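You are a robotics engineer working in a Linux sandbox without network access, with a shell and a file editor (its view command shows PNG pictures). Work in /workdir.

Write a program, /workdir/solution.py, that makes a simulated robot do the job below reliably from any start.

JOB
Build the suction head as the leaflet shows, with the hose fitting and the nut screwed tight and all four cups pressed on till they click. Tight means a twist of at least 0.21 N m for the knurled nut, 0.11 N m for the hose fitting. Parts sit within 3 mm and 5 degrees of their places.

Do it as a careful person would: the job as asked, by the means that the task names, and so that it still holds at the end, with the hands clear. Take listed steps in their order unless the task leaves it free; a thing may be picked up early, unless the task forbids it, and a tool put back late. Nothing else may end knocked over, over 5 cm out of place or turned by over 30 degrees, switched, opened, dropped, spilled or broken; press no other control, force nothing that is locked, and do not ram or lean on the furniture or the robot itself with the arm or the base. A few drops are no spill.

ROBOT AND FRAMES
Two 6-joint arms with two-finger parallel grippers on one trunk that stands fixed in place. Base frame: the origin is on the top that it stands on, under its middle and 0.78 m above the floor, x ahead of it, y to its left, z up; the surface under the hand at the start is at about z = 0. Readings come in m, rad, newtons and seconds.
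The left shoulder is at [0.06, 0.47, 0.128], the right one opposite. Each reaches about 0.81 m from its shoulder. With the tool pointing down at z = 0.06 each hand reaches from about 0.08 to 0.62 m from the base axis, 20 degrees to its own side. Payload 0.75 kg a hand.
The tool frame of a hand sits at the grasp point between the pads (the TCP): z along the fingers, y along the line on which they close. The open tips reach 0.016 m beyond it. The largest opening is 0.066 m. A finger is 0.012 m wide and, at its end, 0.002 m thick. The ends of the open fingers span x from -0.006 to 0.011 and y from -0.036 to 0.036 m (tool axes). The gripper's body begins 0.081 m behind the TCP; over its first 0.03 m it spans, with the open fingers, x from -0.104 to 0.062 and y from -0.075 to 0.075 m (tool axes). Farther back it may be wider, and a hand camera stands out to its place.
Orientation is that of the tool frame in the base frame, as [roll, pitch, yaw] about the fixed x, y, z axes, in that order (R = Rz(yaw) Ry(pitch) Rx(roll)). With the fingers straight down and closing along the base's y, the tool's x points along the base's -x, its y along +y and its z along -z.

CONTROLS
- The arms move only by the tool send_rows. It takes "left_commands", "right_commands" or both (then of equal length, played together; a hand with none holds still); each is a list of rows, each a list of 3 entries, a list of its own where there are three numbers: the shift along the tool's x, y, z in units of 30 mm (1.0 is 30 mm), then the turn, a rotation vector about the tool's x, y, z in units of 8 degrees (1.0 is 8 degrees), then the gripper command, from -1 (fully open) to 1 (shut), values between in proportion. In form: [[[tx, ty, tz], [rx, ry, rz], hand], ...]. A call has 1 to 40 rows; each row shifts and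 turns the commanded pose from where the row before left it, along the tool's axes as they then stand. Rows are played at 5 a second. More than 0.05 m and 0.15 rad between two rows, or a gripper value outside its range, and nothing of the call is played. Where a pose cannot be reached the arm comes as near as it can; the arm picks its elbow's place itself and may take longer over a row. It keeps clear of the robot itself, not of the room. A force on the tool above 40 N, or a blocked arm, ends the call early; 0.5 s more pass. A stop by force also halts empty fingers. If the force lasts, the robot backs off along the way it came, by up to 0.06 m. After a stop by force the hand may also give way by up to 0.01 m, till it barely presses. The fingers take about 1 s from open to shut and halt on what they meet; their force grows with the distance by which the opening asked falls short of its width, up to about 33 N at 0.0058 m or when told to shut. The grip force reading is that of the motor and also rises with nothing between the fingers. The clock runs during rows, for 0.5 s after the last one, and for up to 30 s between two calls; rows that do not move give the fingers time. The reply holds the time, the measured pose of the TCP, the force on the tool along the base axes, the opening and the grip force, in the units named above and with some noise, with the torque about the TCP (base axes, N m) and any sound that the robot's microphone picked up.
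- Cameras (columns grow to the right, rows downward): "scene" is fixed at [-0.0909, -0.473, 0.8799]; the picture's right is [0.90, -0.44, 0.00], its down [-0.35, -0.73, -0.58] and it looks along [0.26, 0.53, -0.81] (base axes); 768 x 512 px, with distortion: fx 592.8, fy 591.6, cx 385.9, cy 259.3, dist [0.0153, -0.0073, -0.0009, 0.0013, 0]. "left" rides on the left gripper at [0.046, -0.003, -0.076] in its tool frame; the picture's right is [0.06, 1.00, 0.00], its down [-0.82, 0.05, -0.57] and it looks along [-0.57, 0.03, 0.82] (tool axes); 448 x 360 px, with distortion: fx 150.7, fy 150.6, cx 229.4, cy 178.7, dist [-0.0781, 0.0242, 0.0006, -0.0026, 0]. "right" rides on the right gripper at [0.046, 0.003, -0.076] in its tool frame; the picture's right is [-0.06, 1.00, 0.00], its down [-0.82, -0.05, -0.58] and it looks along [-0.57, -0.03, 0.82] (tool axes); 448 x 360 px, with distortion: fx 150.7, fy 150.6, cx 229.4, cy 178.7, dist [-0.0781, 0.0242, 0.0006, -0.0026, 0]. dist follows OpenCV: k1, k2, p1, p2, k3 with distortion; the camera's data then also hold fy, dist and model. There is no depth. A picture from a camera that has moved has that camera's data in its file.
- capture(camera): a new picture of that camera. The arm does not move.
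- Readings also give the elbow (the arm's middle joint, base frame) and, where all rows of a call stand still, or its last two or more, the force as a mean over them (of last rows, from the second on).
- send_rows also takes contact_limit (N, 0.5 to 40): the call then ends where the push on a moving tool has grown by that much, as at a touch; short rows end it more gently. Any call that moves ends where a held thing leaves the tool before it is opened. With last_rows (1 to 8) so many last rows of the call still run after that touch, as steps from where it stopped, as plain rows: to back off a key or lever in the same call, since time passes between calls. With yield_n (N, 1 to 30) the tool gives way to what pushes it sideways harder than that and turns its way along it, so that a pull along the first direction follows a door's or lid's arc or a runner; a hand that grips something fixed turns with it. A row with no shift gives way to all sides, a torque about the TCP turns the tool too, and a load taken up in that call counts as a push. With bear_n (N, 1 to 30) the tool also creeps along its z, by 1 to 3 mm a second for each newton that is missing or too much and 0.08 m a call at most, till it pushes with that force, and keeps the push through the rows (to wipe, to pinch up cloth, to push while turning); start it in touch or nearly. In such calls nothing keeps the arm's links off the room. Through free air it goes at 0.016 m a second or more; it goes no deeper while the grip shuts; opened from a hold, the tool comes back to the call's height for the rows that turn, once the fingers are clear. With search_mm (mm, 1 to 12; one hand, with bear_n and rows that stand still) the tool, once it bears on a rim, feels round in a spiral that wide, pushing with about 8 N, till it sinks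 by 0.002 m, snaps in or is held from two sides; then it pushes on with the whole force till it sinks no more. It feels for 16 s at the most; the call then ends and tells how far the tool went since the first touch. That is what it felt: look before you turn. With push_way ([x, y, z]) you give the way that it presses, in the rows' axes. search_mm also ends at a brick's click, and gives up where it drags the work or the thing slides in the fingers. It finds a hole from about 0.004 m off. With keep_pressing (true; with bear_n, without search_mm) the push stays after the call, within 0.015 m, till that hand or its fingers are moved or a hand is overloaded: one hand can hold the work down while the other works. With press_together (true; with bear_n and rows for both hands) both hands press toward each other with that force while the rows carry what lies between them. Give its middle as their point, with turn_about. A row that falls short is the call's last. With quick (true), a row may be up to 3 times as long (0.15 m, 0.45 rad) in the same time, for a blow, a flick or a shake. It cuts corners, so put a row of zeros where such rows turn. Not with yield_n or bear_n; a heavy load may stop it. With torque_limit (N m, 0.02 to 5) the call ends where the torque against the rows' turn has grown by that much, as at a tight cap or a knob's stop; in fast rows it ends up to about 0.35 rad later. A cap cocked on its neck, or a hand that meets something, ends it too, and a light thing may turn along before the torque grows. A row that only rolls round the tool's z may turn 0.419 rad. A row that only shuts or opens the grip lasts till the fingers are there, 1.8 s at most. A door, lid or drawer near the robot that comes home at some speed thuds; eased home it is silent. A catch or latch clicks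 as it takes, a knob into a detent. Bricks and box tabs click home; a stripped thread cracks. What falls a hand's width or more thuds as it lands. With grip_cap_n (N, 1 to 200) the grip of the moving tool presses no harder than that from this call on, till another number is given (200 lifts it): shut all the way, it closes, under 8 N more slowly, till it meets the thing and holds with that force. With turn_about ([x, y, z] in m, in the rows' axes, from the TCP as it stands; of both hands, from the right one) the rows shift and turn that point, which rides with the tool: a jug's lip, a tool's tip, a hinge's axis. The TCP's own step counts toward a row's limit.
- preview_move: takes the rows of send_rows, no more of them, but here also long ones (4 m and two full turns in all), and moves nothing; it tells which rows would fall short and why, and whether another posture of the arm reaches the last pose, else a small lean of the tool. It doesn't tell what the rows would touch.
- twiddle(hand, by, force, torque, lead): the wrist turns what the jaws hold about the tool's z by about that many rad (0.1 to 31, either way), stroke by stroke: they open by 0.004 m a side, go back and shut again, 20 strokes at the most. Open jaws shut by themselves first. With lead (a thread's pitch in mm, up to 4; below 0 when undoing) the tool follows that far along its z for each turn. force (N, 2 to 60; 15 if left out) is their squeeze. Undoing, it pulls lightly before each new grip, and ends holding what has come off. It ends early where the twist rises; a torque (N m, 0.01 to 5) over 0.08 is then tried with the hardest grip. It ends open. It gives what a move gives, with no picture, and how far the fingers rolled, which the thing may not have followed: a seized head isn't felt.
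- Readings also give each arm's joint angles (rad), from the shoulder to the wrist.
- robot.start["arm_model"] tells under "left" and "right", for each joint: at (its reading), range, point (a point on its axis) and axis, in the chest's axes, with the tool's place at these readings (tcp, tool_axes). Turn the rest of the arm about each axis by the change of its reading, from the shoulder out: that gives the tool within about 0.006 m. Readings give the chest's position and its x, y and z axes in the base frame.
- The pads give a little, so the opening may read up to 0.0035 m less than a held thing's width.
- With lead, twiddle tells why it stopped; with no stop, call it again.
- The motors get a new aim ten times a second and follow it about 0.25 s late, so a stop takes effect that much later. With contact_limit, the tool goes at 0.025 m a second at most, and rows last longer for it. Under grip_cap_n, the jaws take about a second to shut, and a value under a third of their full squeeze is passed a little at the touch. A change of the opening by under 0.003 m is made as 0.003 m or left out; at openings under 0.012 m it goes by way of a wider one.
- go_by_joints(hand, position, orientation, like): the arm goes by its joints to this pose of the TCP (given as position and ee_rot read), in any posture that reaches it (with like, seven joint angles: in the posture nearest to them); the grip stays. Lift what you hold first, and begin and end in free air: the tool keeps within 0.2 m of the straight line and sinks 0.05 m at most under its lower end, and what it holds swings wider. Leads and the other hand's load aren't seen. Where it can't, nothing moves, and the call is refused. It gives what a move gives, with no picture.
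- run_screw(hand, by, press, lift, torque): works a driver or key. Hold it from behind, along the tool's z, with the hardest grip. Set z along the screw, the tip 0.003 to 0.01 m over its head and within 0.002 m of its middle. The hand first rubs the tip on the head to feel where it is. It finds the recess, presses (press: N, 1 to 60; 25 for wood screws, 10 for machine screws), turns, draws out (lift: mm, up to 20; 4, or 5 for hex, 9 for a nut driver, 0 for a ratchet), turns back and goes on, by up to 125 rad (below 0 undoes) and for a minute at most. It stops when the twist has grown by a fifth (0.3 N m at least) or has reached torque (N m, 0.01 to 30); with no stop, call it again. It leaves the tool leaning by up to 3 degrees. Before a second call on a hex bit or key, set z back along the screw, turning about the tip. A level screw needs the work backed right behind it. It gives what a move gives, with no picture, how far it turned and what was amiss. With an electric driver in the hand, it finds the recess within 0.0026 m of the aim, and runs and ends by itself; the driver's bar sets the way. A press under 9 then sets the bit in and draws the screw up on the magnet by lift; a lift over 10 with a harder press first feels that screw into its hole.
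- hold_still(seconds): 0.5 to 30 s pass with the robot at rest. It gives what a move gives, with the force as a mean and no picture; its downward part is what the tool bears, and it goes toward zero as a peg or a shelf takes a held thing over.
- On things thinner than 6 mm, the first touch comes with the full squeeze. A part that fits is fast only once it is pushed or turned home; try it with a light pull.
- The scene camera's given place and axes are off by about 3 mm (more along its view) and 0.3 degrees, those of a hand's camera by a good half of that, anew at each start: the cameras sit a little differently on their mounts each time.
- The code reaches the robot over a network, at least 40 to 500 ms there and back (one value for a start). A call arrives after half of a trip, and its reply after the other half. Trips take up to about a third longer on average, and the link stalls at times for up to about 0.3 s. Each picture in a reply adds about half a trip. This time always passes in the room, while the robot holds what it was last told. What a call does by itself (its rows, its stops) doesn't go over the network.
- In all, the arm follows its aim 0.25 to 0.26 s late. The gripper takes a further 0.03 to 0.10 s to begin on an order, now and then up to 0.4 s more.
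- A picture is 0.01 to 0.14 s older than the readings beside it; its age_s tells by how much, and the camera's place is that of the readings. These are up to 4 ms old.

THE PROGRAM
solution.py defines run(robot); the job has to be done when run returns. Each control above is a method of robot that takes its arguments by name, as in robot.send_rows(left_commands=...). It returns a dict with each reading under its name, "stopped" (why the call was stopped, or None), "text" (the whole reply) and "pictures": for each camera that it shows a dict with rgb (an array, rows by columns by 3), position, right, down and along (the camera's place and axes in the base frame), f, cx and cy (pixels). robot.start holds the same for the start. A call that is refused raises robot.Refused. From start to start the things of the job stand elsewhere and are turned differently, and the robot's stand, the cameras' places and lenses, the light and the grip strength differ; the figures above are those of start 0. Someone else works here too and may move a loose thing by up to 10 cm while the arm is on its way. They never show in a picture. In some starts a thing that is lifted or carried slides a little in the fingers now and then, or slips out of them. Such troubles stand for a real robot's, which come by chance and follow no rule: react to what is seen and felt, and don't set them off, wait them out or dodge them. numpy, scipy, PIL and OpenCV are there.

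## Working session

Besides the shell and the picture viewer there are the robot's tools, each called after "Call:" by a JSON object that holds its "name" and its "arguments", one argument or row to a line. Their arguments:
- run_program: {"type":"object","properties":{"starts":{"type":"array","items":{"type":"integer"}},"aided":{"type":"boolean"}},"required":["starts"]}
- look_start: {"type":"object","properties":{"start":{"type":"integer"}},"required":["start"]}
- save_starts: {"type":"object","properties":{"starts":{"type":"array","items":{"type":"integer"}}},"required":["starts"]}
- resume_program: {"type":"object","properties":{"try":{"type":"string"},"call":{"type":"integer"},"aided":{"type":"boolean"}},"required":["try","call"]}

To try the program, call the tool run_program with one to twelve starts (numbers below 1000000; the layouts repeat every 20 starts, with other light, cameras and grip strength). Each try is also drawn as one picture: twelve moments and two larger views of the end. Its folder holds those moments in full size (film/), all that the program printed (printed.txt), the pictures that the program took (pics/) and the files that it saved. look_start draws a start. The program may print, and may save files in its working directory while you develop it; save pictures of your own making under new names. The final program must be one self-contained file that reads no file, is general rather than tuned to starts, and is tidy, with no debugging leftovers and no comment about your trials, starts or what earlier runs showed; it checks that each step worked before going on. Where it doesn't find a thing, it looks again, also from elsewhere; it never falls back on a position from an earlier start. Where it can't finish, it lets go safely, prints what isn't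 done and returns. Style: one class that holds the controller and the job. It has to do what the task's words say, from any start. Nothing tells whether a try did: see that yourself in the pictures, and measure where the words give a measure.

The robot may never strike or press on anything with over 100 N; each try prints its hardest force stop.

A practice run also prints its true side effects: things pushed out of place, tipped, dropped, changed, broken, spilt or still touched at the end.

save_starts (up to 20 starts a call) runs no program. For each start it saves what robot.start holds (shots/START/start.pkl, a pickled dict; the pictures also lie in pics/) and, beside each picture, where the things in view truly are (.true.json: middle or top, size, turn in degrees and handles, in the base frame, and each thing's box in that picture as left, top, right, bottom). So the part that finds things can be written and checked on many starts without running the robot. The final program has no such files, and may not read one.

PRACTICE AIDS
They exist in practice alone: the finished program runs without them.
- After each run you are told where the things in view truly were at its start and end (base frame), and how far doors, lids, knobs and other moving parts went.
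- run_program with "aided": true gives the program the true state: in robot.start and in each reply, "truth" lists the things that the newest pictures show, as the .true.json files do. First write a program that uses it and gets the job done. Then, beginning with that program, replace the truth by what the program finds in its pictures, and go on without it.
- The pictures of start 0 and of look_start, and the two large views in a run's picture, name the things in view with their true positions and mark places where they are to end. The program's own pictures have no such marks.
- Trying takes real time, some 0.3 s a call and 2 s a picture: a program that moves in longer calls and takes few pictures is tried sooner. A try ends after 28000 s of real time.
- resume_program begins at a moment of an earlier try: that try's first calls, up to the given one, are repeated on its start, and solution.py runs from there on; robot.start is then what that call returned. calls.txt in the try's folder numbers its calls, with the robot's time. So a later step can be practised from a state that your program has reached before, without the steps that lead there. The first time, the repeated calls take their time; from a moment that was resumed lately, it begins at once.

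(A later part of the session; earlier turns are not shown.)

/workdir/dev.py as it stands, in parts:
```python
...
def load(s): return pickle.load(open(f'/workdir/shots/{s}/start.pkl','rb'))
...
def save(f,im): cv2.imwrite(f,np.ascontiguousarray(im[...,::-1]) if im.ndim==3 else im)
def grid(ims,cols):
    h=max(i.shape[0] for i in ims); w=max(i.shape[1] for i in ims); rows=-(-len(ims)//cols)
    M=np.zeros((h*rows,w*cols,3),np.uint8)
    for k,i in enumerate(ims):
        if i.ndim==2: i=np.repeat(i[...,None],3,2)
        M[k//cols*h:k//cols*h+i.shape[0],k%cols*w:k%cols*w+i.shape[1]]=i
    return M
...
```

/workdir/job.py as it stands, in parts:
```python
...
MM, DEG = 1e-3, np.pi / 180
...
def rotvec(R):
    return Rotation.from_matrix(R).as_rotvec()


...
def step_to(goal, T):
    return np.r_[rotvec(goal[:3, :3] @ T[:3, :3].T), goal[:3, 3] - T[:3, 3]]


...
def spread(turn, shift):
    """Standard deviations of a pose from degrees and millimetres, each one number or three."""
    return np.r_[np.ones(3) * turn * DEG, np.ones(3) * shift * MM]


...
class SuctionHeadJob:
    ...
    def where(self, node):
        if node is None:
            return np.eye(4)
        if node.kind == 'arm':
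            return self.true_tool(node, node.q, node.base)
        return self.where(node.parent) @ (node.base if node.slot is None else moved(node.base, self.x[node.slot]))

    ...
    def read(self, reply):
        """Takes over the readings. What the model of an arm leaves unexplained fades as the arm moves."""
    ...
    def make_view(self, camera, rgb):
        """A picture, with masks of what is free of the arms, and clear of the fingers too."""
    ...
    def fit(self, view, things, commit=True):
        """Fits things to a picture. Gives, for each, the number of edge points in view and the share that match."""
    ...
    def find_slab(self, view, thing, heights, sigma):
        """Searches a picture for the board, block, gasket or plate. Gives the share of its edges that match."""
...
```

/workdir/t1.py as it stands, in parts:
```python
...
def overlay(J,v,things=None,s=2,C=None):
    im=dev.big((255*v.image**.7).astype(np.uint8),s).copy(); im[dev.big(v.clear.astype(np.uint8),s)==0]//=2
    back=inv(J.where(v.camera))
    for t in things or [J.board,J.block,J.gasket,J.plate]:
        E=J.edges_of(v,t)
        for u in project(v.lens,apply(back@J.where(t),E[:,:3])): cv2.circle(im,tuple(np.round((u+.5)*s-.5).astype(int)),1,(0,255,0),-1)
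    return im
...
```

```bash
cd /workdir; cat src/b_core.py
```

```text
# Colours, from the logarithms of red to green, of brightness and of blue to green, each beside the board's wood.
LIKENESS = dict(
    block=lambda red, light, blue: ramp(light, -0.45, -0.1) * ramp(blue, 0.05, 0.15) * ramp(abs(red + 0.1), 0.4, 0.25),
    gasket=lambda red, light, blue: ramp(red, 0.25, 0.6) * ramp(blue, -0.55, -0.35),
    plate=lambda red, light, blue: ramp(red, -0.4, -0.8) * ramp(blue, 0.35, 0.55),
    stem=lambda red, light, blue: ramp(blue, -0.3, -0.9) * ramp(red, 0.5, 0.35),
    cup=lambda red, light, blue: ramp(red, -0.3, -0.9) * ramp(blue, 0.5, 0.35),
    fitting=lambda red, light, blue: ramp(red, 0.25, 0.5) * ramp(blue, -0.25, -0.5))
ARM_ERRORS = np.r_[0.012, 0.015, 0.02, 0.035, 0.035, 0.035, 0.003, 0.005, 0.015, 0.015, 0.003, 0.003, 0.003]
ARM_DRIFT = spread(0.15, 0.6)
FRICTION = np.array([2.0, 10.5, 7.0, 2.5, 2.2, 1.8]) * 1e-3
STRAIGHT_WRIST = 0.3


class SuctionHeadJob:
    """The controller and the job. A step that fails raises RuntimeError and is tried again."""

    def __init__(self, robot):
        self.robot = robot
        self.x, self.P = np.zeros(0), np.zeros((0, 0))
        self.things = []
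        self.arms = [self.make_arm(name) for name in ('left', 'right')]
        self.scene = self.make_camera('scene', None, np.eye(4), spread(0.35, 3.5))
        self.add('trunk', None, np.eye(4))
        for arm in self.arms:
            self.add('foot', None, pose(p=arm.shoulder * [1, 1, 0]))
        self.board_top = BOARD[2][1] * MM
        self.board, self.block, self.gasket, self.plate = (self.add(kind, None, pose(p=-EZ), np.zeros(6))
                                                           for kind in ('board', 'block', 'gasket', 'plate'))
        self.backdrop = self.add('backdrop', self.board, np.eye(4))
        self.read(robot.start)

    # ------------------------------------------------------------ the model of the room

    def new_states(self, sigma):
        start = len(self.x)
        self.x, self.P = np.r_[self.x, 0 * sigma], np.pad(self.P, (0, len(sigma)))
        self.P[start:, start:] = np.diag(sigma ** 2)
        return slice(start, len(self.x))

    def make_arm(self, name):
        start = self.robot.start
        model, real = start['arm_model'][name], [0, 1, 3, 4, 5, 6]
        points, axes, at = (np.array(model[key])[real] for key in ('point', 'axis', 'at'))
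        upper, fore, hand = points[2] - points[1], points[4] - points[2], model['tcp'] - points[4]
        signs = np.sign([axes[0, 2], 1, 1, axes[3] @ fore, 1, axes[5] @ hand])
        arm = Record(kind='arm', name=name, parent=None, signs=signs, shoulder=points[1] + start['chest position'],
                     lengths=norm(np.array([upper, fore, hand])), q=at * signs, aim=at * signs,
                     bend=np.arctan2(upper @ np.cross(axes[1], EZ), upper[2]) - at[1],
                     limits=np.sort(np.array(model['range'])[real] * signs[:, None]),
                     errors=self.new_states(ARM_ERRORS), slot=self.new_states(ARM_DRIFT),
                     command=None, bias=np.zeros(6), heading=np.zeros(6), gap=OPEN, asked=OPEN, held=None)
        arm.base = self.tool_reading(start, name)
        arm.camera = self.make_camera(name, arm, inv(arm.base), spread(0.25, 1.8))
        arm.fingers = Record(kind='fingers', parent=arm, base=np.eye(4), slot=None, shape=jaws(OPEN))
        return arm

    def make_camera(self, name, parent, to_parent, sigma):
        picture = self.robot.start['pictures'][name]
        R = Rotation.from_matrix(np.array([picture[key] for key in ('right', 'down', 'along')]).T).as_matrix()
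        lens = Record(fx=picture['f'], fy=picture['fy'], cx=picture['cx'], cy=picture['cy'],
                      dist=np.array(picture['dist'], float))
        return Record(kind='camera', name=name, parent=parent, base=to_parent @ pose(R, picture['position']),
                      slot=self.new_states(sigma), lens=lens, wood=None)

    def add(self, kind, parent, base, sigma=None):
        """A new thing, at a pose in its parent's frame; without sigma it is fixed there."""
        thing = Record(kind=kind, shape=SHAPES[kind], parent=parent, base=base, fitted=False,
                       slot=None if sigma is None else self.new_states(sigma))
        self.things.append(thing)
        return thing

    def put(self, thing, parent, base, sigma):
        """Forgets where a thing was, and gives it a pose in its parent's frame."""
        thing.parent, thing.base = parent, base
        self.x[thing.slot] = self.P[thing.slot] = self.P[:, thing.slot] = 0
        self.loosen(thing, sigma)

    def loosen(self, thing, sigma):
        self.P[thing.slot, thing.slot] += np.diag(sigma ** 2)

    def hand_over(self, thing, parent, sigma):
        """From now on the thing moves with another parent; what is known of its pose is kept."""
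        (T, G), (above, G_above) = self.frame(thing), self.frame(parent)
        F = np.eye(len(self.x))
        F[thing.slot] = np.linalg.solve(self.twists(above[:3, :3], T[:3, 3]), G - G_above)
        self.P = F @ self.P @ F.T
        thing.parent, thing.base, self.x[thing.slot] = parent, inv(above) @ T, 0
        self.loosen(thing, sigma)

    @staticmethod
    def twists(R, origin):
        return np.block([[R, np.zeros((3, 3))], [skew(origin) @ R, R]])

    def true_tool(self, arm, q, reading):
        dq = joint_errors(arm, q) @ self.x[arm.errors]
        return moved(forward(arm, q + dq)[0] @ inv(forward(arm, q)[0]) @ reading, self.x[arm.slot])

    def where(self, node):
        if node is None:
            return np.eye(4)
        if node.kind == 'arm':
            return self.true_tool(node, node.q, node.base)
        return self.where(node.parent) @ (node.base if node.slot is None else moved(node.base, self.x[node.slot]))

    def frame(self, node):
        """A node's pose in the base frame, and the twist by which each state moves it."""
        if node is None:
            return np.eye(4), np.zeros((6, len(self.x)))
        above, G = self.frame(node.parent)
        if node.kind == 'arm':
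            T, (_, axes, points) = self.where(node), forward(node, node.q)
            G[:, node.errors] = np.c_[axes, np.cross(points, axes)].T @ joint_errors(node, node.q)
        else:
            T = above @ (node.base if node.slot is None else moved(node.base, self.x[node.slot]))
        if node.slot is not None:
            G[:, node.slot] = self.twists(above[:3, :3], T[:3, 3])
        return T, G

    def between(self, a, b):
        """The pose of b in the frame of a."""
        return inv(self.where(a)) @ self.where(b)

    @staticmethod
    def tool_reading(reply, name):
        return pose(Rotation.from_euler('xyz', reply[name + '_ee_rot']).as_matrix(), reply[name + '_position'])

    def read(self, reply):
        """Takes over the readings. What the model of an arm leaves unexplained fades as the arm moves."""
        for arm in self.arms:
            reading = self.tool_reading(reply, arm.name)
            step = step_to(reading, arm.base)
            keep = np.exp(-norm(step[:3]) / 1.0 - norm(step[3:]) / 0.25)
            self.x[arm.slot] *= keep
            self.P[arm.slot] *= keep
            self.P[:, arm.slot] *= keep
            self.loosen(arm, ARM_DRIFT * np.sqrt(1 - keep ** 2))
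            arm.base, arm.q = reading, np.delete(reply[arm.name + '_joint angles'], 2) * arm.signs
            exact = inverse(arm, reading)
            if abs(exact - arm.q).max() < 0.02:
                arm.q = exact
            if reply[arm.name + '_finger_gap'] != arm.gap:
                arm.gap = reply[arm.name + '_finger_gap']
                arm.fingers.shape = jaws(arm.gap)
        return reply

    # ------------------------------------------------------------ fitting the model to pictures

    def snap(self, camera):
        rgb = self.robot.capture(camera=camera.name)['pictures'][camera.name]['rgb']
        return self.make_view(camera, rgb)

    def make_view(self, camera, rgb):
        """A picture, with masks of what is free of the arms, and clear of the fingers too."""
        view = Record(camera=camera, lens=camera.lens, image=rgb.astype(np.float32) / 255, maps={},
                      free=np.zeros(rgb.shape[:2], bool))
        view.free[5:-5 if camera.parent is None else -30, 5:-5] = True
        back = inv(self.where(camera))
        for arm in self.arms:
            if arm is not camera.parent:
                _, _, joints = forward(arm, arm.q)
                cube = slab(*[(-36, 36)] * 3).points
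                hulls = [np.vstack([cube + a, cube + b]) for a, b in zip(joints[1:3], joints[2:4])]
                hulls += [apply(self.where(arm), piece.points) for piece in arm.fingers.shape.pieces + WRIST.pieces]
                view.free &= ~silhouette(view, [apply(back, points) for points in hulls], 2)
        view.clear = view.free
        if camera.parent is not None:
            to_camera = self.between(camera, camera.parent)
            fingers = [apply(to_camera, piece.points) for piece in camera.parent.fingers.shape.pieces]
            view.clear = view.free & ~silhouette(view, fingers, 2)
        return view

    def visible(self, view, thing, points):
        """Which of a thing's points (in the base frame) the camera sees."""
        C = self.where(view.camera)
        local = apply(inv(C), points)
        mask = view.free if thing.kind == 'fingers' else view.clear
        seen = within(mask, project(view.lens, local)) & (local[:, 2] > 15 * MM)
        for other in self.things:
            if seen.any() and other is not thing:
                back = inv(self.where(other))
                seen[seen] = ~hides(other.shape, apply(back, C[:3, 3]), apply(back, points[seen]), 0.4 * MM)
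        return seen

    def edges_of(self, view, thing):
        """The edges that a thing should show: points and tangents in its own frame."""
        T, edges = self.where(thing), thing.shape.edges
        to_camera = inv(self.where(view.camera)) @ T
        eye = inv(to_camera)[:3, 3]
        top = project(view.lens, apply(to_camera, edges[:, :3]))
        below = project(view.lens, apply(to_camera, edges[:, :3] - edges[:, 6:] * EZ))
        ahead = project(view.lens, apply(to_camera, edges[:, :3] + 0.1 * MM * edges[:, 3:6]))
        side = abs(((below - top) * unit(ahead - top)[:, ::-1] * [1, -1]).sum(1))
        facing = (np.cross(edges[:, 3:6], EZ) * (eye - edges[:, :3])).sum(1) > 0
        edges = edges[~(facing & (side > 0.6) & (side < 3.5)), :6]
        if thing.kind != 'fingers':
            edges = edges[~hides(thing.shape, eye, edges[:, :3], -0.2 * MM)]
        return edges[self.visible(view, thing, apply(T, edges[:, :3]))]

    def linearise(self, view, thing, edges):
        """Pixels and normals of edges, their motion by a twist of the thing, and that twist by the states."""
        (C, G_camera), (T, G) = self.frame(view.camera), self.frame(thing)
        points, tangents = apply(T, edges[:, :3]), edges[:, 3:6] @ T[:3, :3].T
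        pixels = project(view.lens, apply(inv(C), points))
        by_shift = np.stack([project(view.lens, apply(inv(C), points + 1e-5 * e)) - pixels for e in np.eye(3)], -1) / 1e-5
        normals = unit(np.einsum('nij,nj->ni', by_shift, tangents))[:, ::-1] * [1, -1]
        flow = np.concatenate([np.cross((points - T[:3, 3])[:, None], by_shift), by_shift], -1)
        return pixels, normals, flow, np.linalg.solve(self.twists(np.eye(3), T[:3, 3]), G - G_camera)

    def close_in(self, view, models, S):
        """Searches at random for the twists that put the edges near edges of the picture."""
        if 'edges' not in view.maps:
            view.maps['edges'] = edge_maps(view.image)
        flow = np.vstack([np.pad(m[2], ((0, 0), (0, 0), (6 * k, len(S) - 6 * k - 6))) for k, m in enumerate(models)])
        pixels, normals = (np.vstack([m[k] for m in models]) for k in (0, 1))
        some = slice(None, None, 1 + len(pixels) // 250)
        values, vectors = np.linalg.eigh(S)
        root = vectors * np.sqrt(np.maximum(values, 0))
        flow, pixels, normals = flow[some] @ root, pixels[some], normals[some]
        modes = np.linalg.svd(np.einsum('ni,nij->nj', normals, flow), full_matrices=False)[2][:8]
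        flow = (flow @ modes.T).astype(np.float32)
        band = np.round(np.arctan2(normals[:, 1], normals[:, 0]) * 8 / np.pi).astype(int) % 8
        height, width = view.free.shape
        chance = np.random.default_rng(0)
        mean, cover = np.zeros(len(modes)), np.eye(len(modes))
        for sigma, count in ((4, 2000), (4, 600), (2.5, 600), (2.5, 400), (1.3, 400), (1.3, 400), (1.3, 300)):
            if sigma not in view.maps:
                view.maps[sigma] = np.vstack([blur(m * view.clear, sigma) for m in view.maps['edges']])
            tries = chance.multivariate_normal(mean, cover, count).astype(np.float32)
            at = np.clip(pixels + np.moveaxis(flow @ tries.T, 2, 0), 0, [width - 1, height - 1])
            at[..., 1] += band * height
            merit = sample(view.maps[sigma], at, cv2.INTER_NEAREST).mean(1) - 0.002 * (tries ** 2).sum(1)
            best = tries[np.argsort(-merit)[:30]]
            mean, cover = best[:8].mean(0), 1.2 * np.cov(best.T) + 0.02 ** 2 * np.eye(len(modes))
        return root @ modes.T @ mean

    def fit(self, view, things, commit=True):
        """Fits things to a picture. Gives, for each, the number of edge points in view and the share that match."""
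        start = self.x.copy()
        scores = [(0, 0.0)] * len(things)
        for reach in (None, 3.5, 2.5, 2, 1.5, 1.5):
            if reach in (None, 3.5, 2):
                edges = [self.edges_of(view, thing) for thing in things]
                shown = [k for k in range(len(things)) if len(edges[k]) >= 8]
                if not shown:
                    self.x = start
                    return scores
            models = [self.linearise(view, things[k], edges[k]) for k in shown]
            Z = np.vstack([m[3] for m in models])
            S = Z @ self.P @ Z.T + np.diag(np.tile(spread(0.06, 0.12), len(shown)) ** 2)
            J = np.vstack([np.pad(np.einsum('ni,nij->nj', m[1], m[2]), ((0, 0), (6 * k, len(S) - 6 * k - 6)))
                           for k, m in enumerate(models)])
            if reach is None:
                if np.percentile(np.einsum('ni,ij,nj->n', J, S, J), 70) > 1.5 ** 2:
                    self.x = start + self.P @ Z.T @ np.linalg.solve(S, self.close_in(view, models, S))
                continue
            offset, strength = np.hstack([nearest_edges(view.image, m[0], m[1], reach) for m in models])
            y = Z @ (self.x - start)
            target = offset + J @ y
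            for _ in range(4):
                weight = ramp(strength, 0.012, 0.05) / (1 + ((target - J @ y) * 4 / reach) ** 2) ** 2 / 0.4 ** 2
                A = J.T @ (weight[:, None] * J)
                pull = np.linalg.solve(np.eye(len(S)) + A @ S, J.T @ (weight * target))
                y = S @ pull
            self.x = start + self.P @ Z.T @ pull
        matched = np.split(ramp(strength, 0.012, 0.05) * (abs(target - J @ y) < 0.6),
                           np.cumsum([len(m[0]) for m in models])[:-1])
        for k, match in zip(shown, matched):
            scores[k] = (len(match), float(match.mean()))
        if commit:
            gain = self.P @ Z.T
            self.P = self.P - gain @ np.linalg.solve(np.eye(len(S)) + A @ S, A) @ gain.T
            self.P = (self.P + self.P.T) / 2
        return scores
```

```bash
cd /workdir; cat src/c_find.py src/d_move.py
```

```text
    # ------------------------------------------------------------ finding the large things

    def likeness(self, view, kind):
        """For each pixel, from 0 to 1, how much its colour is that of a kind of thing."""
        if 'tint' not in view.maps:
            logs = np.log(blur(view.image, 0.6) + 0.03)
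            view.maps['tint'] = logs - logs[..., 1:2] * np.float32([1, 0, 1])
        if 'wood' not in view.maps:
            xs, ys = np.meshgrid(np.linspace(-0.12, 0.12, 12), np.linspace(-0.32, 0.32, 30))
            points = apply(self.where(self.board), np.c_[xs.ravel(), ys.ravel(), np.full(xs.size, self.board_top)])
            points = points[self.visible(view, self.board, points)]
            if len(points) > 25 or view.camera.wood is None and len(points):
                pixels = project(view.lens, apply(inv(self.where(view.camera)), points))
                view.camera.wood = np.median(sample(view.maps['tint'], pixels[None])[0], 0)
            view.maps['wood'] = np.float32([0.1, -0.6, -0.25]) if view.camera.wood is None else view.camera.wood
        if kind not in view.maps:
            red, light, blue = np.moveaxis(view.maps['tint'] - view.maps['wood'], 2, 0)
            view.maps[kind] = LIKENESS[kind](red, light, blue).astype(np.float32)
        return view.maps[kind]

    def rectangles(self, view, size, height, likeness, yaws):
        """The best places (x, y, yaw) of a level rectangle, by its edges and by what it holds."""
        cell, count, middle = 4 * MM, 300, np.array([0.3, 0.0])
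        axis = (np.arange(count) - count / 2) * cell
        points = np.stack([*np.meshgrid(axis + middle[0], axis + middle[1]), np.full((count, count), height)], -1)
        local = apply(inv(self.where(view.camera)), points)
        pixels = np.where(local[..., 2:] > 0, project(view.lens, local), -9)
        top = sample(blur(np.sqrt(view.image), 0.8), pixels)
        known = sample(view.clear.astype(np.float32), pixels)
        inner = (sample(likeness, pixels) - 0.35) * known
        known = cv2.erode(known, np.ones((3, 3)))
        long, wide = np.round(np.array(size) / cell / 2).astype(int)
        found = []
        for yaw in yaws:
            M = cv2.getRotationMatrix2D((count / 2, count / 2), yaw / DEG, 1)
            colours, holds, valid = (cv2.warpAffine(a, M, (count, count)) for a in (top, inner, known))
            gx, gy = (cv2.transform(cv2.Sobel(colours, -1, a, 1 - a) ** 2, np.ones((1, 3))) for a in (1, 0))
            ends = cv2.blur(cv2.dilate(valid * gx / (gx + 3 * gy + 0.04), np.ones((1, 2))), (2, 2 * wide))
            sides = cv2.blur(cv2.dilate(valid * gy / (gy + 3 * gx + 0.04), np.ones((2, 1))), (2 * long, 2))
            score = (np.roll(ends, long, 1) + np.roll(ends, -long, 1)) / 6 + cv2.blur(holds, (2 * long, 2 * wide))
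            score += (np.roll(sides, wide, 0) + np.roll(sides, -wide, 0)) / 3
            _, best, _, at = cv2.minMaxLoc(score)
            found.append((best, *(middle + (cv2.invertAffineTransform(M) @ [*at, 1] - count / 2) * cell), yaw))
        places = []
        for _, x, y, yaw in sorted(found, reverse=True):
            if all(norm(np.array([x - a, y - b])) > 0.02 or abs(np.sin(yaw - c)) > 0.12 for a, b, c in places):
                places.append((x, y, yaw))
        return places[:3]

    def hole_contrast(self, view, thing):
        """How much more the picture changes at the thing's holes than beside them."""
        holes = np.array([(x, 0, 0) for x in BORES + (PORT,)]) * MM
        spots = np.vstack([ring(0, 0, 0, r, 8)[:, :3] for r in (2, 4.5)])
        T, back = self.where(thing), inv(self.where(view.camera))
        grey = [sample(view.image, project(view.lens, apply(back @ T, holes[:, None] + spots + side * 14 * MM * EY))).mean(2)
                for side in (-1, 0, 1)]
        plain = (grey[0] + grey[2]).mean(1, keepdims=True) / 2
        contrast = np.minimum(abs(grey[1] - plain).mean(1) / (plain[:, 0] + 0.02), 0.3) / 0.3
        return (contrast * self.visible(view, thing, apply(T, holes))).mean()

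    def find_slab(self, view, thing, heights, sigma):
        """Searches a picture for the board, block, gasket or plate. Gives the share of its edges that match."""
        form = dict(board=BOARD, block=BLOCK, gasket=GASKET, plate=PLATE)[thing.kind]
        size, centre = np.ptp(form, axis=1) * MM, np.array([np.mean(form[0]), 0, form[2][1]]) * MM
        if thing is self.board:
            likeness, yaws = ramp(view.image[..., 1], 0, 2 * np.median(view.image[..., 1]) + 0.3), np.arange(-8, 9) * DEG
        else:
            likeness, yaws = self.likeness(view, thing.kind), np.arange(0, 180, 3) * DEG
            likeness = likeness * ~self.covered(view, [self.backdrop])
        before, best = (self.x.copy(), self.P.copy(), thing.parent, thing.base), None
        parent = None if thing is self.board else self.board
        for height in heights:
            for x, y, yaw in self.rectangles(view, size[:2], height, likeness, yaws):
                for half_turn in (0, np.pi) if thing is self.block else (0,):
                    T = pose(rot(EZ * (yaw + half_turn)), [x, y, height]) @ pose(p=-centre)
                    self.x, self.P = before[0].copy(), before[1].copy()
                    self.put(thing, parent, inv(self.where(parent)) @ T, sigma)
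                    (count, share), = self.fit(view, [thing])
                    merit = share * np.sqrt(count / len(thing.shape.edges))
                    merit += 0.3 * self.hole_contrast(view, thing) if thing is self.block else 0
                    if best is None or merit > best[0]:
                        best = merit, (self.x, self.P, thing.parent, thing.base)
        self.x, self.P, thing.parent, thing.base = best[1] if best[0] > 0.3 else before
        return best[0]

    def covered(self, view, things):
        back = inv(self.where(view.camera))
        return silhouette(view, [apply(back @ self.where(t), piece.points) for t in things for piece in t.shape.pieces])

    # ------------------------------------------------------------ moving

    def reading_for(self, arm, T):
        """The pose that the arm reads when its tool truly is at T."""
        goal = T
        for _ in range(3):
            q = inverse(arm, goal)
            if np.isnan(q).any():
                raise RuntimeError(f'a pose is out of reach of the {arm.name} arm')
            goal = moved(goal, step_to(T, self.true_tool(arm, q, goal)))
        return goal

    def sync(self, arm):
        """Sets the commanded pose to where the arm is, after a call that left it unknown."""
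        T = forward(arm, arm.q + arm.bias)[0]
        self.read(self.robot.go_by_joints(
            hand=arm.name, position=T[:3, 3].tolist(), orientation=Rotation.from_matrix(T[:3, :3]).as_euler('xyz').tolist(),
            like=np.insert(arm.q * arm.signs, 2, 0).tolist()))
        arm.command, arm.aim = T, inverse(arm, T) - arm.bias

    def send(self, arm, commands, **options):
        """Plays commanded poses as rows. Gives the last reply."""
        rows = []
        for goal in commands:
            step = step_to(goal, arm.command)
            parts = 1 + int(max(norm(step[:3]) / 0.145, norm(step[3:]) / 0.048))
            for _ in range(parts):
                R = arm.command[:3, :3]
                rows.append([(step[3:] @ R / parts / 0.03).tolist(), (step[:3] @ R / parts / (8 * DEG)).tolist(),
                             float(np.clip(1 - 2 * arm.asked / OPEN, -1, 1))])
                arm.command = moved(arm.command, step / parts)
        for first in range(0, len(rows), 40):
            reply = self.read(self.robot.send_rows(**{arm.name + '_commands': rows[first:first + 40]}, **options))
            if reply['stopped'] or any('out of reach' in key for key in reply):
                arm.command = None
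                break
        return reply

    def play(self, arm, path, rest=1, **options):
        """Follows joint angles, each commanded beyond its friction, and then lets the joints rest there."""
        if arm.command is None:
            self.sync(arm)
        commands = []
        for q in path:
            arm.heading = np.where(abs(q - arm.aim) > 3e-4, np.sign(q - arm.aim), arm.heading)
            commands.append(q + arm.bias + FRICTION * arm.heading)
            arm.aim = q
        commands += [commands[-1]] * rest + [arm.aim + arm.bias] * (rest > 0)
        return self.send(arm, forward(arm, np.array(commands))[0], **options)

    def straight(self, arm, start, goal, pace):
        """Joint angles along the straight line between two read poses, pace metres apart."""
        step = step_to(goal, start)
        count = 1 + int(max(norm(step[3:]) / pace, norm(step[:3]) / 0.1))
        path = inverse(arm, np.array([moved(start, step * k / count) for k in range(1, count + 1)]))
        if np.isnan(path).any():
            raise RuntimeError(f'a path is out of reach of the {arm.name} arm')
        return list(path)

    def glide(self, arm, T, pace=0.015, rest=1, **options):
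        """Moves the tool straight to a true pose."""
        if arm.command is None:
            self.sync(arm)
        path = self.straight(arm, forward(arm, arm.aim)[0], self.reading_for(arm, T), pace)
        return self.play(arm, path, rest, **options)

    def settle(self, arm, T, tolerance=0.5 * MM):
        """Corrects the commands till the tool is at a true pose. Gives the distance that remains."""
        goal = self.reading_for(arm, T)
        q = inverse(arm, goal)
        for tries_left in range(4, -1, -1):
            step = step_to(goal, arm.base)
            off = norm(step[3:]) + 0.02 * norm(step[:3])
            if off < tolerance or not tries_left:
                return off
            if arm.command is None:
                self.sync(arm)
            arm.bias = np.clip(arm.bias + 0.8 * np.clip(arm.aim - arm.q, -0.01, 0.01), -0.03, 0.03)
            arm.heading = np.where(abs(q - arm.q) > 6e-4, np.sign(q - arm.q), 0)
            arm.aim = q
            self.play(arm, [q])

    def clearance(self, poses, points, ignore=(), radii=0.0):
        """For each pose, how far the points that ride on it stay from the table and from all things."""
        world = apply(poses, points)
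        result = (world[..., 2] - radii).min(-1) if self.board not in ignore else np.ones(len(poses))
        for thing in self.things:
            if thing not in ignore and (thing.parent is None or thing.parent.kind != 'arm'):
                T = self.where(thing)
                near = distance(thing.shape, apply(inv(T), poses[:, :3, 3]), 0) < norm(points).max() + 0.06
                if near.any():
                    gaps = distance(thing.shape, apply(inv(T), world[near]), 0.02 + np.max(radii)) - radii
                    result[near] = np.minimum(result[near], gaps.min(-1))
        return result

    def hand_clearance(self, poses, gap, ignore=()):
        points = hand_points(gap)
        wrist = np.outer([-165, -200], EZ) * MM
        radii = np.r_[np.where(points[:, 2] < -0.08, 3 * MM, 0), 0.04, 0.04]
        return self.clearance(poses, np.vstack([points, wrist]), ignore, radii)

    def comfort(self, arm, poses):
        """Joint angles of poses, and how far inside the arm's range they are, in radians."""
        q = inverse(arm, poses)
        margins = np.concatenate([q - arm.limits[:, 0], arm.limits[:, 1] - q, q[..., 4:5] - STRAIGHT_WRIST,
                                  q[..., 2:3] - arm.bend - 0.3], -1)
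        return q, np.nan_to_num(margins.min(-1), nan=-1)

    def travel(self, arm, T, rest=1):
        """Moves through free air to a true pose, by the joints, over and around what is in the way."""
        if arm.command is None:
            self.sync(arm)
        start, goal = forward(arm, arm.aim)[0], self.reading_for(arm, T)
        best = None
        for height, inward in ((0, 0), (0.08, 0), (0.12, 0), (0.16, 0.04), (0.2, 0.1), (0.24, 0.18)):
            ends = [shifted(E, EZ * max(0, height - E[2, 3]) + inward * unit((arm.shoulder - E[:3, 3]) * [1, 0.5, 0]))
                    for E in (start, goal)]
            try:
                path = [arm.aim] + self.straight(arm, start, ends[0], 0.025)
                down = [inverse(arm, ends[1])] + self.straight(arm, ends[1], goal, 0.02)
            except RuntimeError:
                continue
            fine = np.linspace(path[-1], down[0], 200)
            poses = forward(arm, fine)[0]
            turn = norm(np.diff(poses[:, :3, :3], axis=0).reshape(-1, 9)) / np.sqrt(2)
            rows = np.r_[0, np.cumsum(np.maximum(norm(np.diff(poses[:, :3, 3], axis=0)) / 0.04, turn / 0.13))]
            middle = fine[np.searchsorted(rows, np.linspace(0, rows[-1], int(rows[-1]) + 2)[1:-1])]
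            path = np.array(path + list(middle) + down)
            path = path[np.r_[abs(np.diff(path, axis=0)).max(1) > 1e-6, True]]
            dense = np.vstack([np.linspace(a, b, 3, endpoint=False) for a, b in zip(path, path[1:])] + [path[-1:]])
            poses = forward(arm, dense)[0] @ inv(arm.base) @ self.where(arm)
            room = self.hand_clearance(poses, max(arm.gap, arm.asked))
            if arm.held is not None:
                load = apply(self.between(arm, arm.held), arm.held.shape.skin)
                room = np.minimum(room, self.clearance(poses, load))
            from_ends = np.minimum(*(norm(poses[:, :3, 3] - E[:3, 3]) for E in (poses[0], poses[-1])))
            merit = (room - np.minimum(0.018, min(room[0], room[-1]) - 0.003 + 0.3 * from_ends)).min()
            if best is None or merit > best[0]:
                best = merit, path
            if merit >= 0:
                break
        if best is None or best[0] < -0.01:
            raise RuntimeError(f'no free way for the {arm.name} arm')
        if self.play(arm, best[1][min(1, len(best[1]) - 1):], rest)['stopped'] or arm.command is None:
            raise RuntimeError(f'the {arm.name} arm was stopped on its way')

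    def park(self, arm):
        side = np.sign(arm.shoulder[1])
        self.travel(arm, pose(rot(-side * 0.3 * EZ) @ DOWN, arm.shoulder + [0.2, 0, 0.11]), rest=0)

    def set_jaws(self, arm, gap, **options):
        """Opens or shuts the fingers while the arm stands still. Gives the opening that they reach."""
        if arm.command is None:
            self.sync(arm)
        arm.asked = gap
        self.send(arm, [arm.command] * 2, **options)
        return arm.gap
```

```bash
cd /workdir; cat wrap.py dev.py; cat solution.py
```

```text
"""dev wrapper: logs calls, snapshots the job state at every picture"""
import sys,os,pickle,time,io,traceback,copy,zlib
sys.path.insert(0,'/workdir')
import numpy as np
np.set_printoptions(precision=1,suppress=True,linewidth=200)
class Proxy:
    def __init__(s,robot,n0=0):
        s._r=robot; s.start=robot.start; s.Refused=robot.Refused; s.n=n0; s.f=open('log.txt','w'); s.calls=[]; s.clock=0; s.last=robot.start; s.truth=None
    def log(s,*a):
        print(f'[{s.n} {s.clock:.0f}s]',*a,file=s.f,flush=True)
    def __getattr__(s,k):
        fn=getattr(s._r,k)
        def call(**kw):
            try: r=fn(**kw)
            except s.Refused as e: s.log('REFUSED',k,e); raise
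            s.n+=1; s.clock=r.get('clock',s.clock)
            if 'clock' in r: s.last=r
            if r.get('truth'): s.truth=r['truth']
            s.calls.append((s.n,k,kw,{a:b for a,b in r.items() if a!='pictures'}))
            extra={a:b for a,b in r.items() if a not in s.start and a not in('pictures','taken','truth') and 'mean force' not in a and 'joints allow' not in a}
            if r.get('stopped') or extra: s.log('  ',k,'stopped:',r.get('stopped'),extra)
            return r
        return call
def dumps(J,job):
    b=io.BytesIO(); p=pickle.Pickler(b); ids={id(v):k for k,v in job.SHAPES.items()}; ids[id(J.robot)]='robot'
    p.persistent_id=lambda o:ids.get(id(o)); p.dump({k:v for k,v in J.__dict__.items() if k not in('views',)}); return b.getvalue()
def loads(data,job,J,robot=None):
    u=pickle.Unpickler(io.BytesIO(data)); u.persistent_load=lambda k:robot if k=='robot' else job.SHAPES[k]
    J.__dict__.update(u.load()); J.views=[]; return J
def snapshot(J,job,name):
    os.makedirs('st',exist_ok=True); open(f'st/{name}.pkl','wb').write(zlib.compress(dumps(J,job),1))
def restore(path,job,cls=None,robot=None):
    return loads(zlib.decompress(open(path,'rb').read()),job,object.__new__(cls or job.SuctionHeadJob),robot)
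def dev_class(job):
    class Dev(job.SuctionHeadJob):
        def snap(s,camera):
            snapshot(s,job,'%03d_%s'%(s.robot.n+1,camera.name)); return super().snap(camera)
        def note(s,*a): s.robot.log(*a)
    return Dev
def finish(R):
    pickle.dump((R.start,R.calls),open('calls.pkl','wb')); R.log('cpu',round(time.process_time()))
import numpy as np, cv2, pickle, json
from scipy.spatial.transform import Rotation as Rot
def load(s): return pickle.load(open(f'/workdir/shots/{s}/start.pkl','rb'))
def truth(s):
    T=[]
    for c in ('scene','left','right'):
        for t in json.load(open(f'/workdir/shots/{s}/pics/000_{c}.true.json'))['things']:
            if not any(u['name']==t['name'] and u['centre']==t['centre'] for u in T): T.append(t)
    return T
def proj(p,P):
    R=np.array([p['right'],p['down'],p['along']]); c=(np.asarray(P)-p['position'])@R.T
    x=c[...,0]/c[...,2]; y=c[...,1]/c[...,2]; k1,k2,p1,p2,k3=p['dist']; r2=x*x+y*y
    g=1+r2*(k1+r2*(k2+r2*k3))
    return np.stack([p['f']*(x*g+2*p1*x*y+p2*(r2+2*x*x))+p['cx'],p['fy']*(y*g+p1*(r2+2*y*y)+2*p2*x*y)+p['cy']],-1)
def rect(p,o,ex,ey,ur,vr,res):
    u=np.arange(ur[0],ur[1],res); v=np.arange(vr[0],vr[1],res)
    P=np.asarray(o)+u[None,:,None]*np.asarray(ex)+v[:,None,None]*np.asarray(ey)
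    m=proj(p,P).astype(np.float32)
    return cv2.remap(p['rgb'],m[...,0],m[...,1],cv2.INTER_CUBIC)
def save(f,im): cv2.imwrite(f,np.ascontiguousarray(im[...,::-1]) if im.ndim==3 else im)
def grid(ims,cols):
    h=max(i.shape[0] for i in ims); w=max(i.shape[1] for i in ims); rows=-(-len(ims)//cols)
    M=np.zeros((h*rows,w*cols,3),np.uint8)
    for k,i in enumerate(ims):
        if i.ndim==2: i=np.repeat(i[...,None],3,2)
        M[k//cols*h:k//cols*h+i.shape[0],k%cols*w:k%cols*w+i.shape[1]]=i
    return M
def big(im,s): return cv2.resize(im,None,fx=s,fy=s,interpolation=cv2.INTER_CUBIC)
import sys; sys.path.insert(0,'/workdir')
import job,wrap
from job import *
def run(robot):
    R=wrap.Proxy(robot); J=wrap.dev_class(job)(R); rng=np.random.default_rng(0)
    try:
        a=J.arms[1]; T0=pose(DOWN,[.42,-.47,.16]); J.travel(a,T0); L=[]
        for ax,st in ((2,.001),(0,.001),(1,.001),(4,.0002),(3,.0002)):
            d=np.eye(6)[ax]*st; J.send(a,[moved(T0,-d*40)]*2)
            for k in list(range(30))+list(range(30,0,-1)):
                J.send(a,[moved(T0,d*k)]); L.append(np.r_[k*st,step_to(a.base,T0),a.q])
        np.save('L.npy',L)
    finally: wrap.finish(R)
```

View /workdir/start0/pics/000_scene.png

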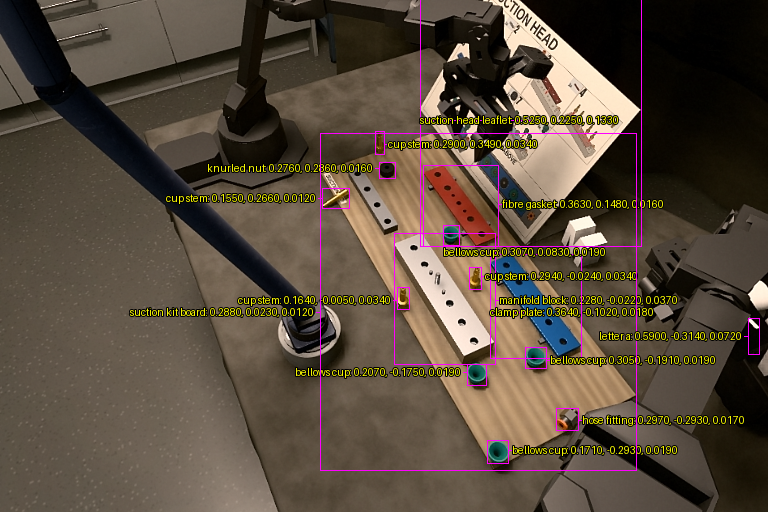

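```bash
cd /workdir; cat t1.py; ls runs/009_start0 runs/009_start0/pics | head -60; cat runs/009_start0/solution.py 2>/dev/null | head -40; python3 -c "
import json
d=json.load(open('shots/0/pics/000_scene.true.json'))
for t in d['things']: print(t)
"
```

```text
from job import *
import dev,time,sys
np.set_printoptions(precision=1,suppress=True,linewidth=170)
def overlay(J,v,things=None,s=2,C=None):
    im=dev.big((255*v.image**.7).astype(np.uint8),s).copy(); im[dev.big(v.clear.astype(np.uint8),s)==0]//=2
    back=inv(J.where(v.camera))
    for t in things or [J.board,J.block,J.gasket,J.plate]:
        E=J.edges_of(v,t)
        for u in project(v.lens,apply(back@J.where(t),E[:,:3])): cv2.circle(im,tuple(np.round((u+.5)*s-.5).astype(int)),1,(0,255,0),-1)
    return im
if __name__=='__main__':
  ims=[]
  for s in range(20):
    st=dev.load(s); J=SuctionHeadJob(Record(start=st)); t0=time.time()
    v=J.make_view(J.scene,st['pictures']['scene']['rgb']); out=[]
    m=[J.find_slab(v,J.board,[.006],spread([.05,.05,1],[6,6,.1])),J.find_slab(v,J.gasket,[.017],spread([.1,.1,2],[6,6,.2])),J.find_slab(v,J.plate,[.022],spread([.1,.1,2],[6,6,.2])),J.find_slab(v,J.block,[.037],spread([3,3,2],[6,6,3]))]
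    T=dev.truth(s)
    for t,n,c in((J.board,'suction kit board',0),(J.gasket,'fibre gasket',0),(J.plate,'clamp plate',0),(J.block,'manifold block',.015)):
        g=[u for u in T if u['name']==n]; W=J.where(t)
        if g: out.append(str(np.r_[((W[:3,3]+W[:3,0]*c-g[0]['centre'])*1000)[:2],(np.arctan2(W[1,0],W[0,0])/DEG-g[0]['yaw']+180)%360-180].round().astype(int)))
    print(s,np.round(m,2).tolist(),*out,round(time.time()-t0,1)); ims.append(overlay(J,v,s=1))
  dev.save('v/a.png',dev.grid(ims[:9],3))
runs/009_start0:
calls.pkl
calls.txt
film
film.png
log.txt
pics
printed.txt
solution.py
st

runs/009_start0/pics:
000_left.json
000_left.png
000_right.json
000_right.png
000_scene.json
000_scene.png
006_scene.json
006_scene.png
013_left.json
013_left.png
020_left.json
020_left.png
027_left.json
027_left.png
034_left.json
034_left.png
041_left.json
041_left.png
050_right.json
050_right.png
057_right.json
057_right.png
064_right.json
064_right.png
071_right.json
071_right.png
078_right.json
078_right.png
import sys; sys.path.insert(0,'/workdir')
import job,wrap
from job import *
def run(robot):
    R=wrap.Proxy(robot); J=wrap.dev_class(job)(R)
    try:
        for a in J.arms: J.park(a)
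        J.snap(J.scene)
        for a,s in zip(J.arms,(1,-1)):
            for x,y,z,yaw,t in ((.19,.26,.17,0,0),(.30,.24,.17,-15,10),(.26,.06,.16,-35,10),(.19,.05,.15,-10,-5),(.24,.17,.12,-90,15)):
                T=pose(rot(EZ*s*yaw*DEG)@DOWN@rot(-EY*t*DEG),[x,s*y-.03,z]); J.travel(a,T)
                e0=step_to(T,J.where(a))*1000; n=R.n; off=J.settle(a,T,.3*MM); R.log(a.name,e0,R.n-n,round(off*1000,2),a.bias*1000,gravity(a,a.q))
                J.snap(a.camera)
            J.park(a)
    finally: wrap.finish(R)
{'name': 'manifold block', 'centre': [0.228, -0.022, 0.037], 'size': [0.246, 0.056, 0.061], 'yaw': -90.0, 'tilt': 0, 'foot_top_z': [0.006, 0.067], 'box': [394, 233, 495, 364]}
{'name': 'fibre gasket', 'centre': [0.363, 0.148, 0.016], 'size': [0.204, 0.046, 0.003], 'yaw': -90.0, 'tilt': 0, 'foot_top_z': [0.014, 0.017], 'box': [423, 165, 498, 246]}
{'name': 'clamp plate', 'centre': [0.364, -0.102, 0.018], 'size': [0.204, 0.044, 0.008], 'yaw': -90.0, 'tilt': 0, 'foot_top_z': [0.014, 0.022], 'box': [490, 254, 581, 358]}
{'name': 'cup stem', 'centre': [0.155, 0.266, 0.012], 'size': [0.019, 0.019, 0.056], 'yaw': -152.0, 'tilt': 109, 'foot_top_z': [-0.007, 0.032], 'box': [322, 188, 349, 208]}
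{'name': 'cup stem', 'centre': [0.29, 0.349, 0.034], 'size': [0.019, 0.019, 0.056], 'yaw': -143.0, 'tilt': 0, 'foot_top_z': [0.006, 0.062], 'box': [375, 131, 384, 154]}
{'name': 'cup stem', 'centre': [0.164, -0.005, 0.034], 'size': [0.019, 0.019, 0.056], 'yaw': -14.0, 'tilt': 0, 'foot_top_z': [0.006, 0.062], 'box': [397, 287, 409, 309]}
{'name': 'cup stem', 'centre': [0.294, -0.024, 0.034], 'size': [0.019, 0.019, 0.056], 'yaw': -139.0, 'tilt': 0, 'foot_top_z': [0.006, 0.062], 'box': [469, 267, 481, 289]}
{'name': 'bellows cup', 'centre': [0.307, 0.083, 0.019], 'size': [0.03, 0.03, 0.026], 'yaw': 64.0, 'tilt': 0, 'foot_top_z': [0.006, 0.032], 'box': [443, 225, 459, 245]}
{'name': 'bellows cup', 'centre': [0.171, -0.293, 0.019], 'size': [0.03, 0.03, 0.026], 'yaw': 78.0, 'tilt': 0, 'foot_top_z': [0.006, 0.032], 'box': [487, 440, 508, 463]}
{'name': 'bellows cup', 'centre': [0.305, -0.191, 0.019], 'size': [0.03, 0.03, 0.026], 'yaw': -17.0, 'tilt': 0, 'foot_top_z': [0.006, 0.032], 'box': [525, 347, 546, 368]}
{'name': 'bellows cup', 'centre': [0.207, -0.175, 0.019], 'size': [0.03, 0.03, 0.026], 'yaw': 96.0, 'tilt': 0, 'foot_top_z': [0.006, 0.032], 'box': [467, 364, 486, 385]}
{'name': 'knurled nut', 'centre': [0.276, 0.286, 0.016], 'size': [0.03, 0.029, 0.02], 'yaw': -76.0, 'tilt': 0, 'foot_top_z': [0.006, 0.026], 'box': [379, 162, 395, 178]}
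{'name': 'hose fitting', 'centre': [0.297, -0.293, 0.017], 'size': [0.022, 0.025, 0.033], 'yaw': -164.0, 'tilt': 90, 'foot_top_z': [0.006, 0.028], 'box': [556, 408, 578, 430]}
{'name': 'suction kit board', 'centre': [0.288, 0.023, 0.012], 'size': [0.66, 0.26, 0.023], 'yaw': -90.0, 'tilt': 0, 'foot_top_z': [0.0, 0.023], 'box': [320, 133, 636, 470]}
{'name': 'letter a', 'centre': [0.59, -0.314, 0.072], 'size': [0.064, 0.04, 0.06], 'yaw': -11.0, 'tilt': 0, 'foot_top_z': [0.042, 0.102], 'box': [748, 318, 759, 354]}
{'name': 'suction head leaflet', 'centre': [0.525, 0.225, 0.133], 'size': [0.42, 0.193, 0.265], 'yaw': -90.0, 'tilt': 0, 'foot_top_z': [0.0, 0.265], 'box': [420, -1, 641, 246]}
```

```bash
cd /workdir; cat >> dev.py <<'EOF'
import glob,os
def replay(run,job,cls=None):
    """yields (J,camera,rgb,n) at every capture of a run; J only reads"""
    from types import SimpleNamespace as NS
    start,calls=pickle.load(open(f'{run}/calls.pkl','rb'))
    J=(cls or job.SuctionHeadJob)(NS(start=start)); cams={c.name:c for c in [J.scene]+[a.camera for a in J.arms]}
    pics=[f for f in sorted(glob.glob(f'{run}/pics/*.png')) if not os.path.basename(f).startswith('000_')]; k=0
    for n,name,kw,r in calls:
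        if 'clock' in r and name!='capture': J.read(r)
        if name=='capture':
            while not pics[k].endswith(kw['camera']+'.png'): k+=1
            yield J,cams[kw['camera']],cv2.imread(pics[k])[...,::-1].copy(),n; k+=1
EOF
cat > t2.py <<'EOF'
from job import *
import job,dev,time,sys
from t1 import overlay
run=sys.argv[1]; ims=[]
for J,cam,rgb,n in dev.replay(run,job):
    t0=time.time(); v=J.make_view(cam,rgb)
    if cam is J.scene:
        m=[J.find_slab(v,J.board,[.006],spread([.05,.05,1],[6,6,.1])),J.find_slab(v,J.gasket,[.017],spread([.1,.1,2],[6,6,.2])),J.find_slab(v,J.plate,[.022],spread([.1,.1,2],[6,6,.2])),J.find_slab(v,J.block,[.037],spread([3,3,2],[6,6,3]))]
        print(m)
    else:
        a=cam.parent; w0=J.where(a)
        f=J.fit(v,[a.fingers]); sc=J.fit(v,[J.board,J.block,J.gasket,J.plate])
        print(n,cam.name,np.round(f,2).tolist(),np.round(sc,2).tolist(),step_to(J.where(a),w0)*1000,J.x[cam.slot]*1000,J.x[a.slot]*1000,round(time.time()-t0,2))
        ims.append(overlay(J,v,[J.board,J.block,J.gasket,J.plate,a.fingers],s=1))
for t in (J.board,J.block,J.gasket,J.plate): print(t.kind,J.where(t)[:3,3]*1000,rotvec(J.where(t)[:3,:3])/DEG)
for a in J.arms: print(J.x[a.errors]*1000, np.sqrt(np.diag(J.P)[a.errors])*1000)
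dev.save('v/a.png',dev.grid(ims[:9],3))
EOF
python3 t2.py runs/009_start0
```

```text
[np.float64(0.7691330337983369), np.float64(0.8096638534327413), np.float64(0.7998750292892477), np.float64(1.2863636482845653)]
11 left [[76.0, 0.42]] [[205.0, 0.96], [147.0, 0.9], [95.0, 1.0], [0.0, 0.0]] [-19.  -18.8 -24.5   2.3  -7.   -1.7] [-4.1 -1.1  1.2 -1.8  1.7 -3.1] [ 0.1 -0.3 -0.1 -0.  -0.1 -0. ] 0.08
17 left [[76.0, 0.41]] [[75.0, 0.93], [128.0, 0.88], [91.0, 0.98], [0.0, 0.0]] [-3.4  1.6  0.3  0.6  2.1  1.1] [-4.3 -1.6  1.4 -1.6  1.6 -3. ] [-1.1  1.   0.2 -0.1  0.2  0.1] 0.07
23 left [[76.0, 0.41]] [[103.0, 0.97], [172.0, 0.85], [100.0, 0.99], [132.0, 0.92]] [ 2.7 -1.2  0.2 -0.2 -0.2 -0.8] [-4.7 -0.8  2.  -1.7  1.6 -3.1] [ 0.3  0.1 -0.2 -0.1 -0.1  0.1] 0.06
29 left [[76.0, 0.37]] [[208.0, 0.96], [111.0, 0.89], [47.0, 0.94], [116.0, 0.94]] [ 0.6  1.  -1.6 -0.3 -0.1  0. ] [-5.2 -1.4  2.  -1.6  1.6 -3.1] [ 0.6 -0.1 -1.3 -0.1 -0.2  0. ] 0.06
35 left [[76.0, 0.29]] [[159.0, 0.93], [211.0, 0.88], [68.0, 0.91], [76.0, 0.7]] [ 2.6  1.3  1.3 -0.   0.7 -0.4] [-4.7 -1.   2.4 -1.6  1.7 -3.1] [ 1.1  1.2  0.4  0.1  0.4 -0.1] 0.06
42 right [[76.0, 0.91]] [[89.0, 0.95], [123.0, 0.91], [0.0, 0.0], [24.0, 1.0]] [  2.9 -20.4 -23.4   5.2  -1.4  -0.6] [ 1.4 -0.9 -0.6 -0.6  0.9  0. ] [ 0.2  0.1 -0.1  0.1 -0.1 -0. ] 0.08
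48 right [[76.0, 0.81]] [[45.0, 0.96], [108.0, 0.9], [0.0, 0.0], [28.0, 1.0]] [ 0.5  1.6 -4.8 -1.7  1.4  0.2] [ 1.8 -0.5 -0.  -0.6  1.   0. ] [ 0.2  0.1 -1.4  0.1  0.1 -0. ] 0.08
54 right [[76.0, 0.95]] [[135.0, 0.97], [193.0, 0.9], [58.0, 1.0], [132.0, 0.89]] [-2.2  2.   1.4 -0.2 -0.5 -0. ] [ 1.8 -0.5  0.3 -0.6  1.   0.1] [-0.6  0.5  0.6  0.  -0.1  0.1] 0.06
60 right [[76.0, 0.95]] [[130.0, 0.98], [140.0, 0.96], [26.0, 1.0], [120.0, 0.92]] [-1.3 -0.9 -0.9  0.5 -0.  -0.3] [ 1.6 -0.6 -0.1 -0.6  1.   0.1] [-0.7  0.2 -0.1  0.2  0.  -0.1] 0.06
66 right [[76.0, 0.99]] [[281.0, 0.91], [212.0, 0.92], [146.0, 0.9], [80.0, 0.99]] [ 1.4  6.3 -1.4 -1.1 -0.2  0.3] [ 1.3 -1.5  0.1 -0.6  1.   0.2] [ 0.   2.   0.3 -0.1 -0.3  0.2] 0.07
board [291.6  20.9  -0. ] [ 0.   0.  -0.1]
block [231.4  -9.   37.5] [ -0.4   0.3 -90.1]
gasket [367.  146.2  14. ] [ 0.1  0.  89.9]
plate [ 366.3 -104.5   13.9] [-0.   0.1 89.8]
[ -8.3   6.2   4.8   6.4 -32.2  17.3  -0.6  -0.8   2.2   8.9   0.1  -0.1   0.1] [ 2.4  5.4 12.2  2.4  3.3  4.   0.5  3.4 12.8 10.4  1.8  2.2  3. ]
[ -2.3  -7.6   8.1 -14.   -9.9  27.8   0.7  -1.   -1.8   1.9  -0.5   0.4   0.1] [ 2.6  5.5 12.1  2.1  3.4  3.5  0.6  3.4 13.1  9.9  1.8  2.4  3. ]
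```

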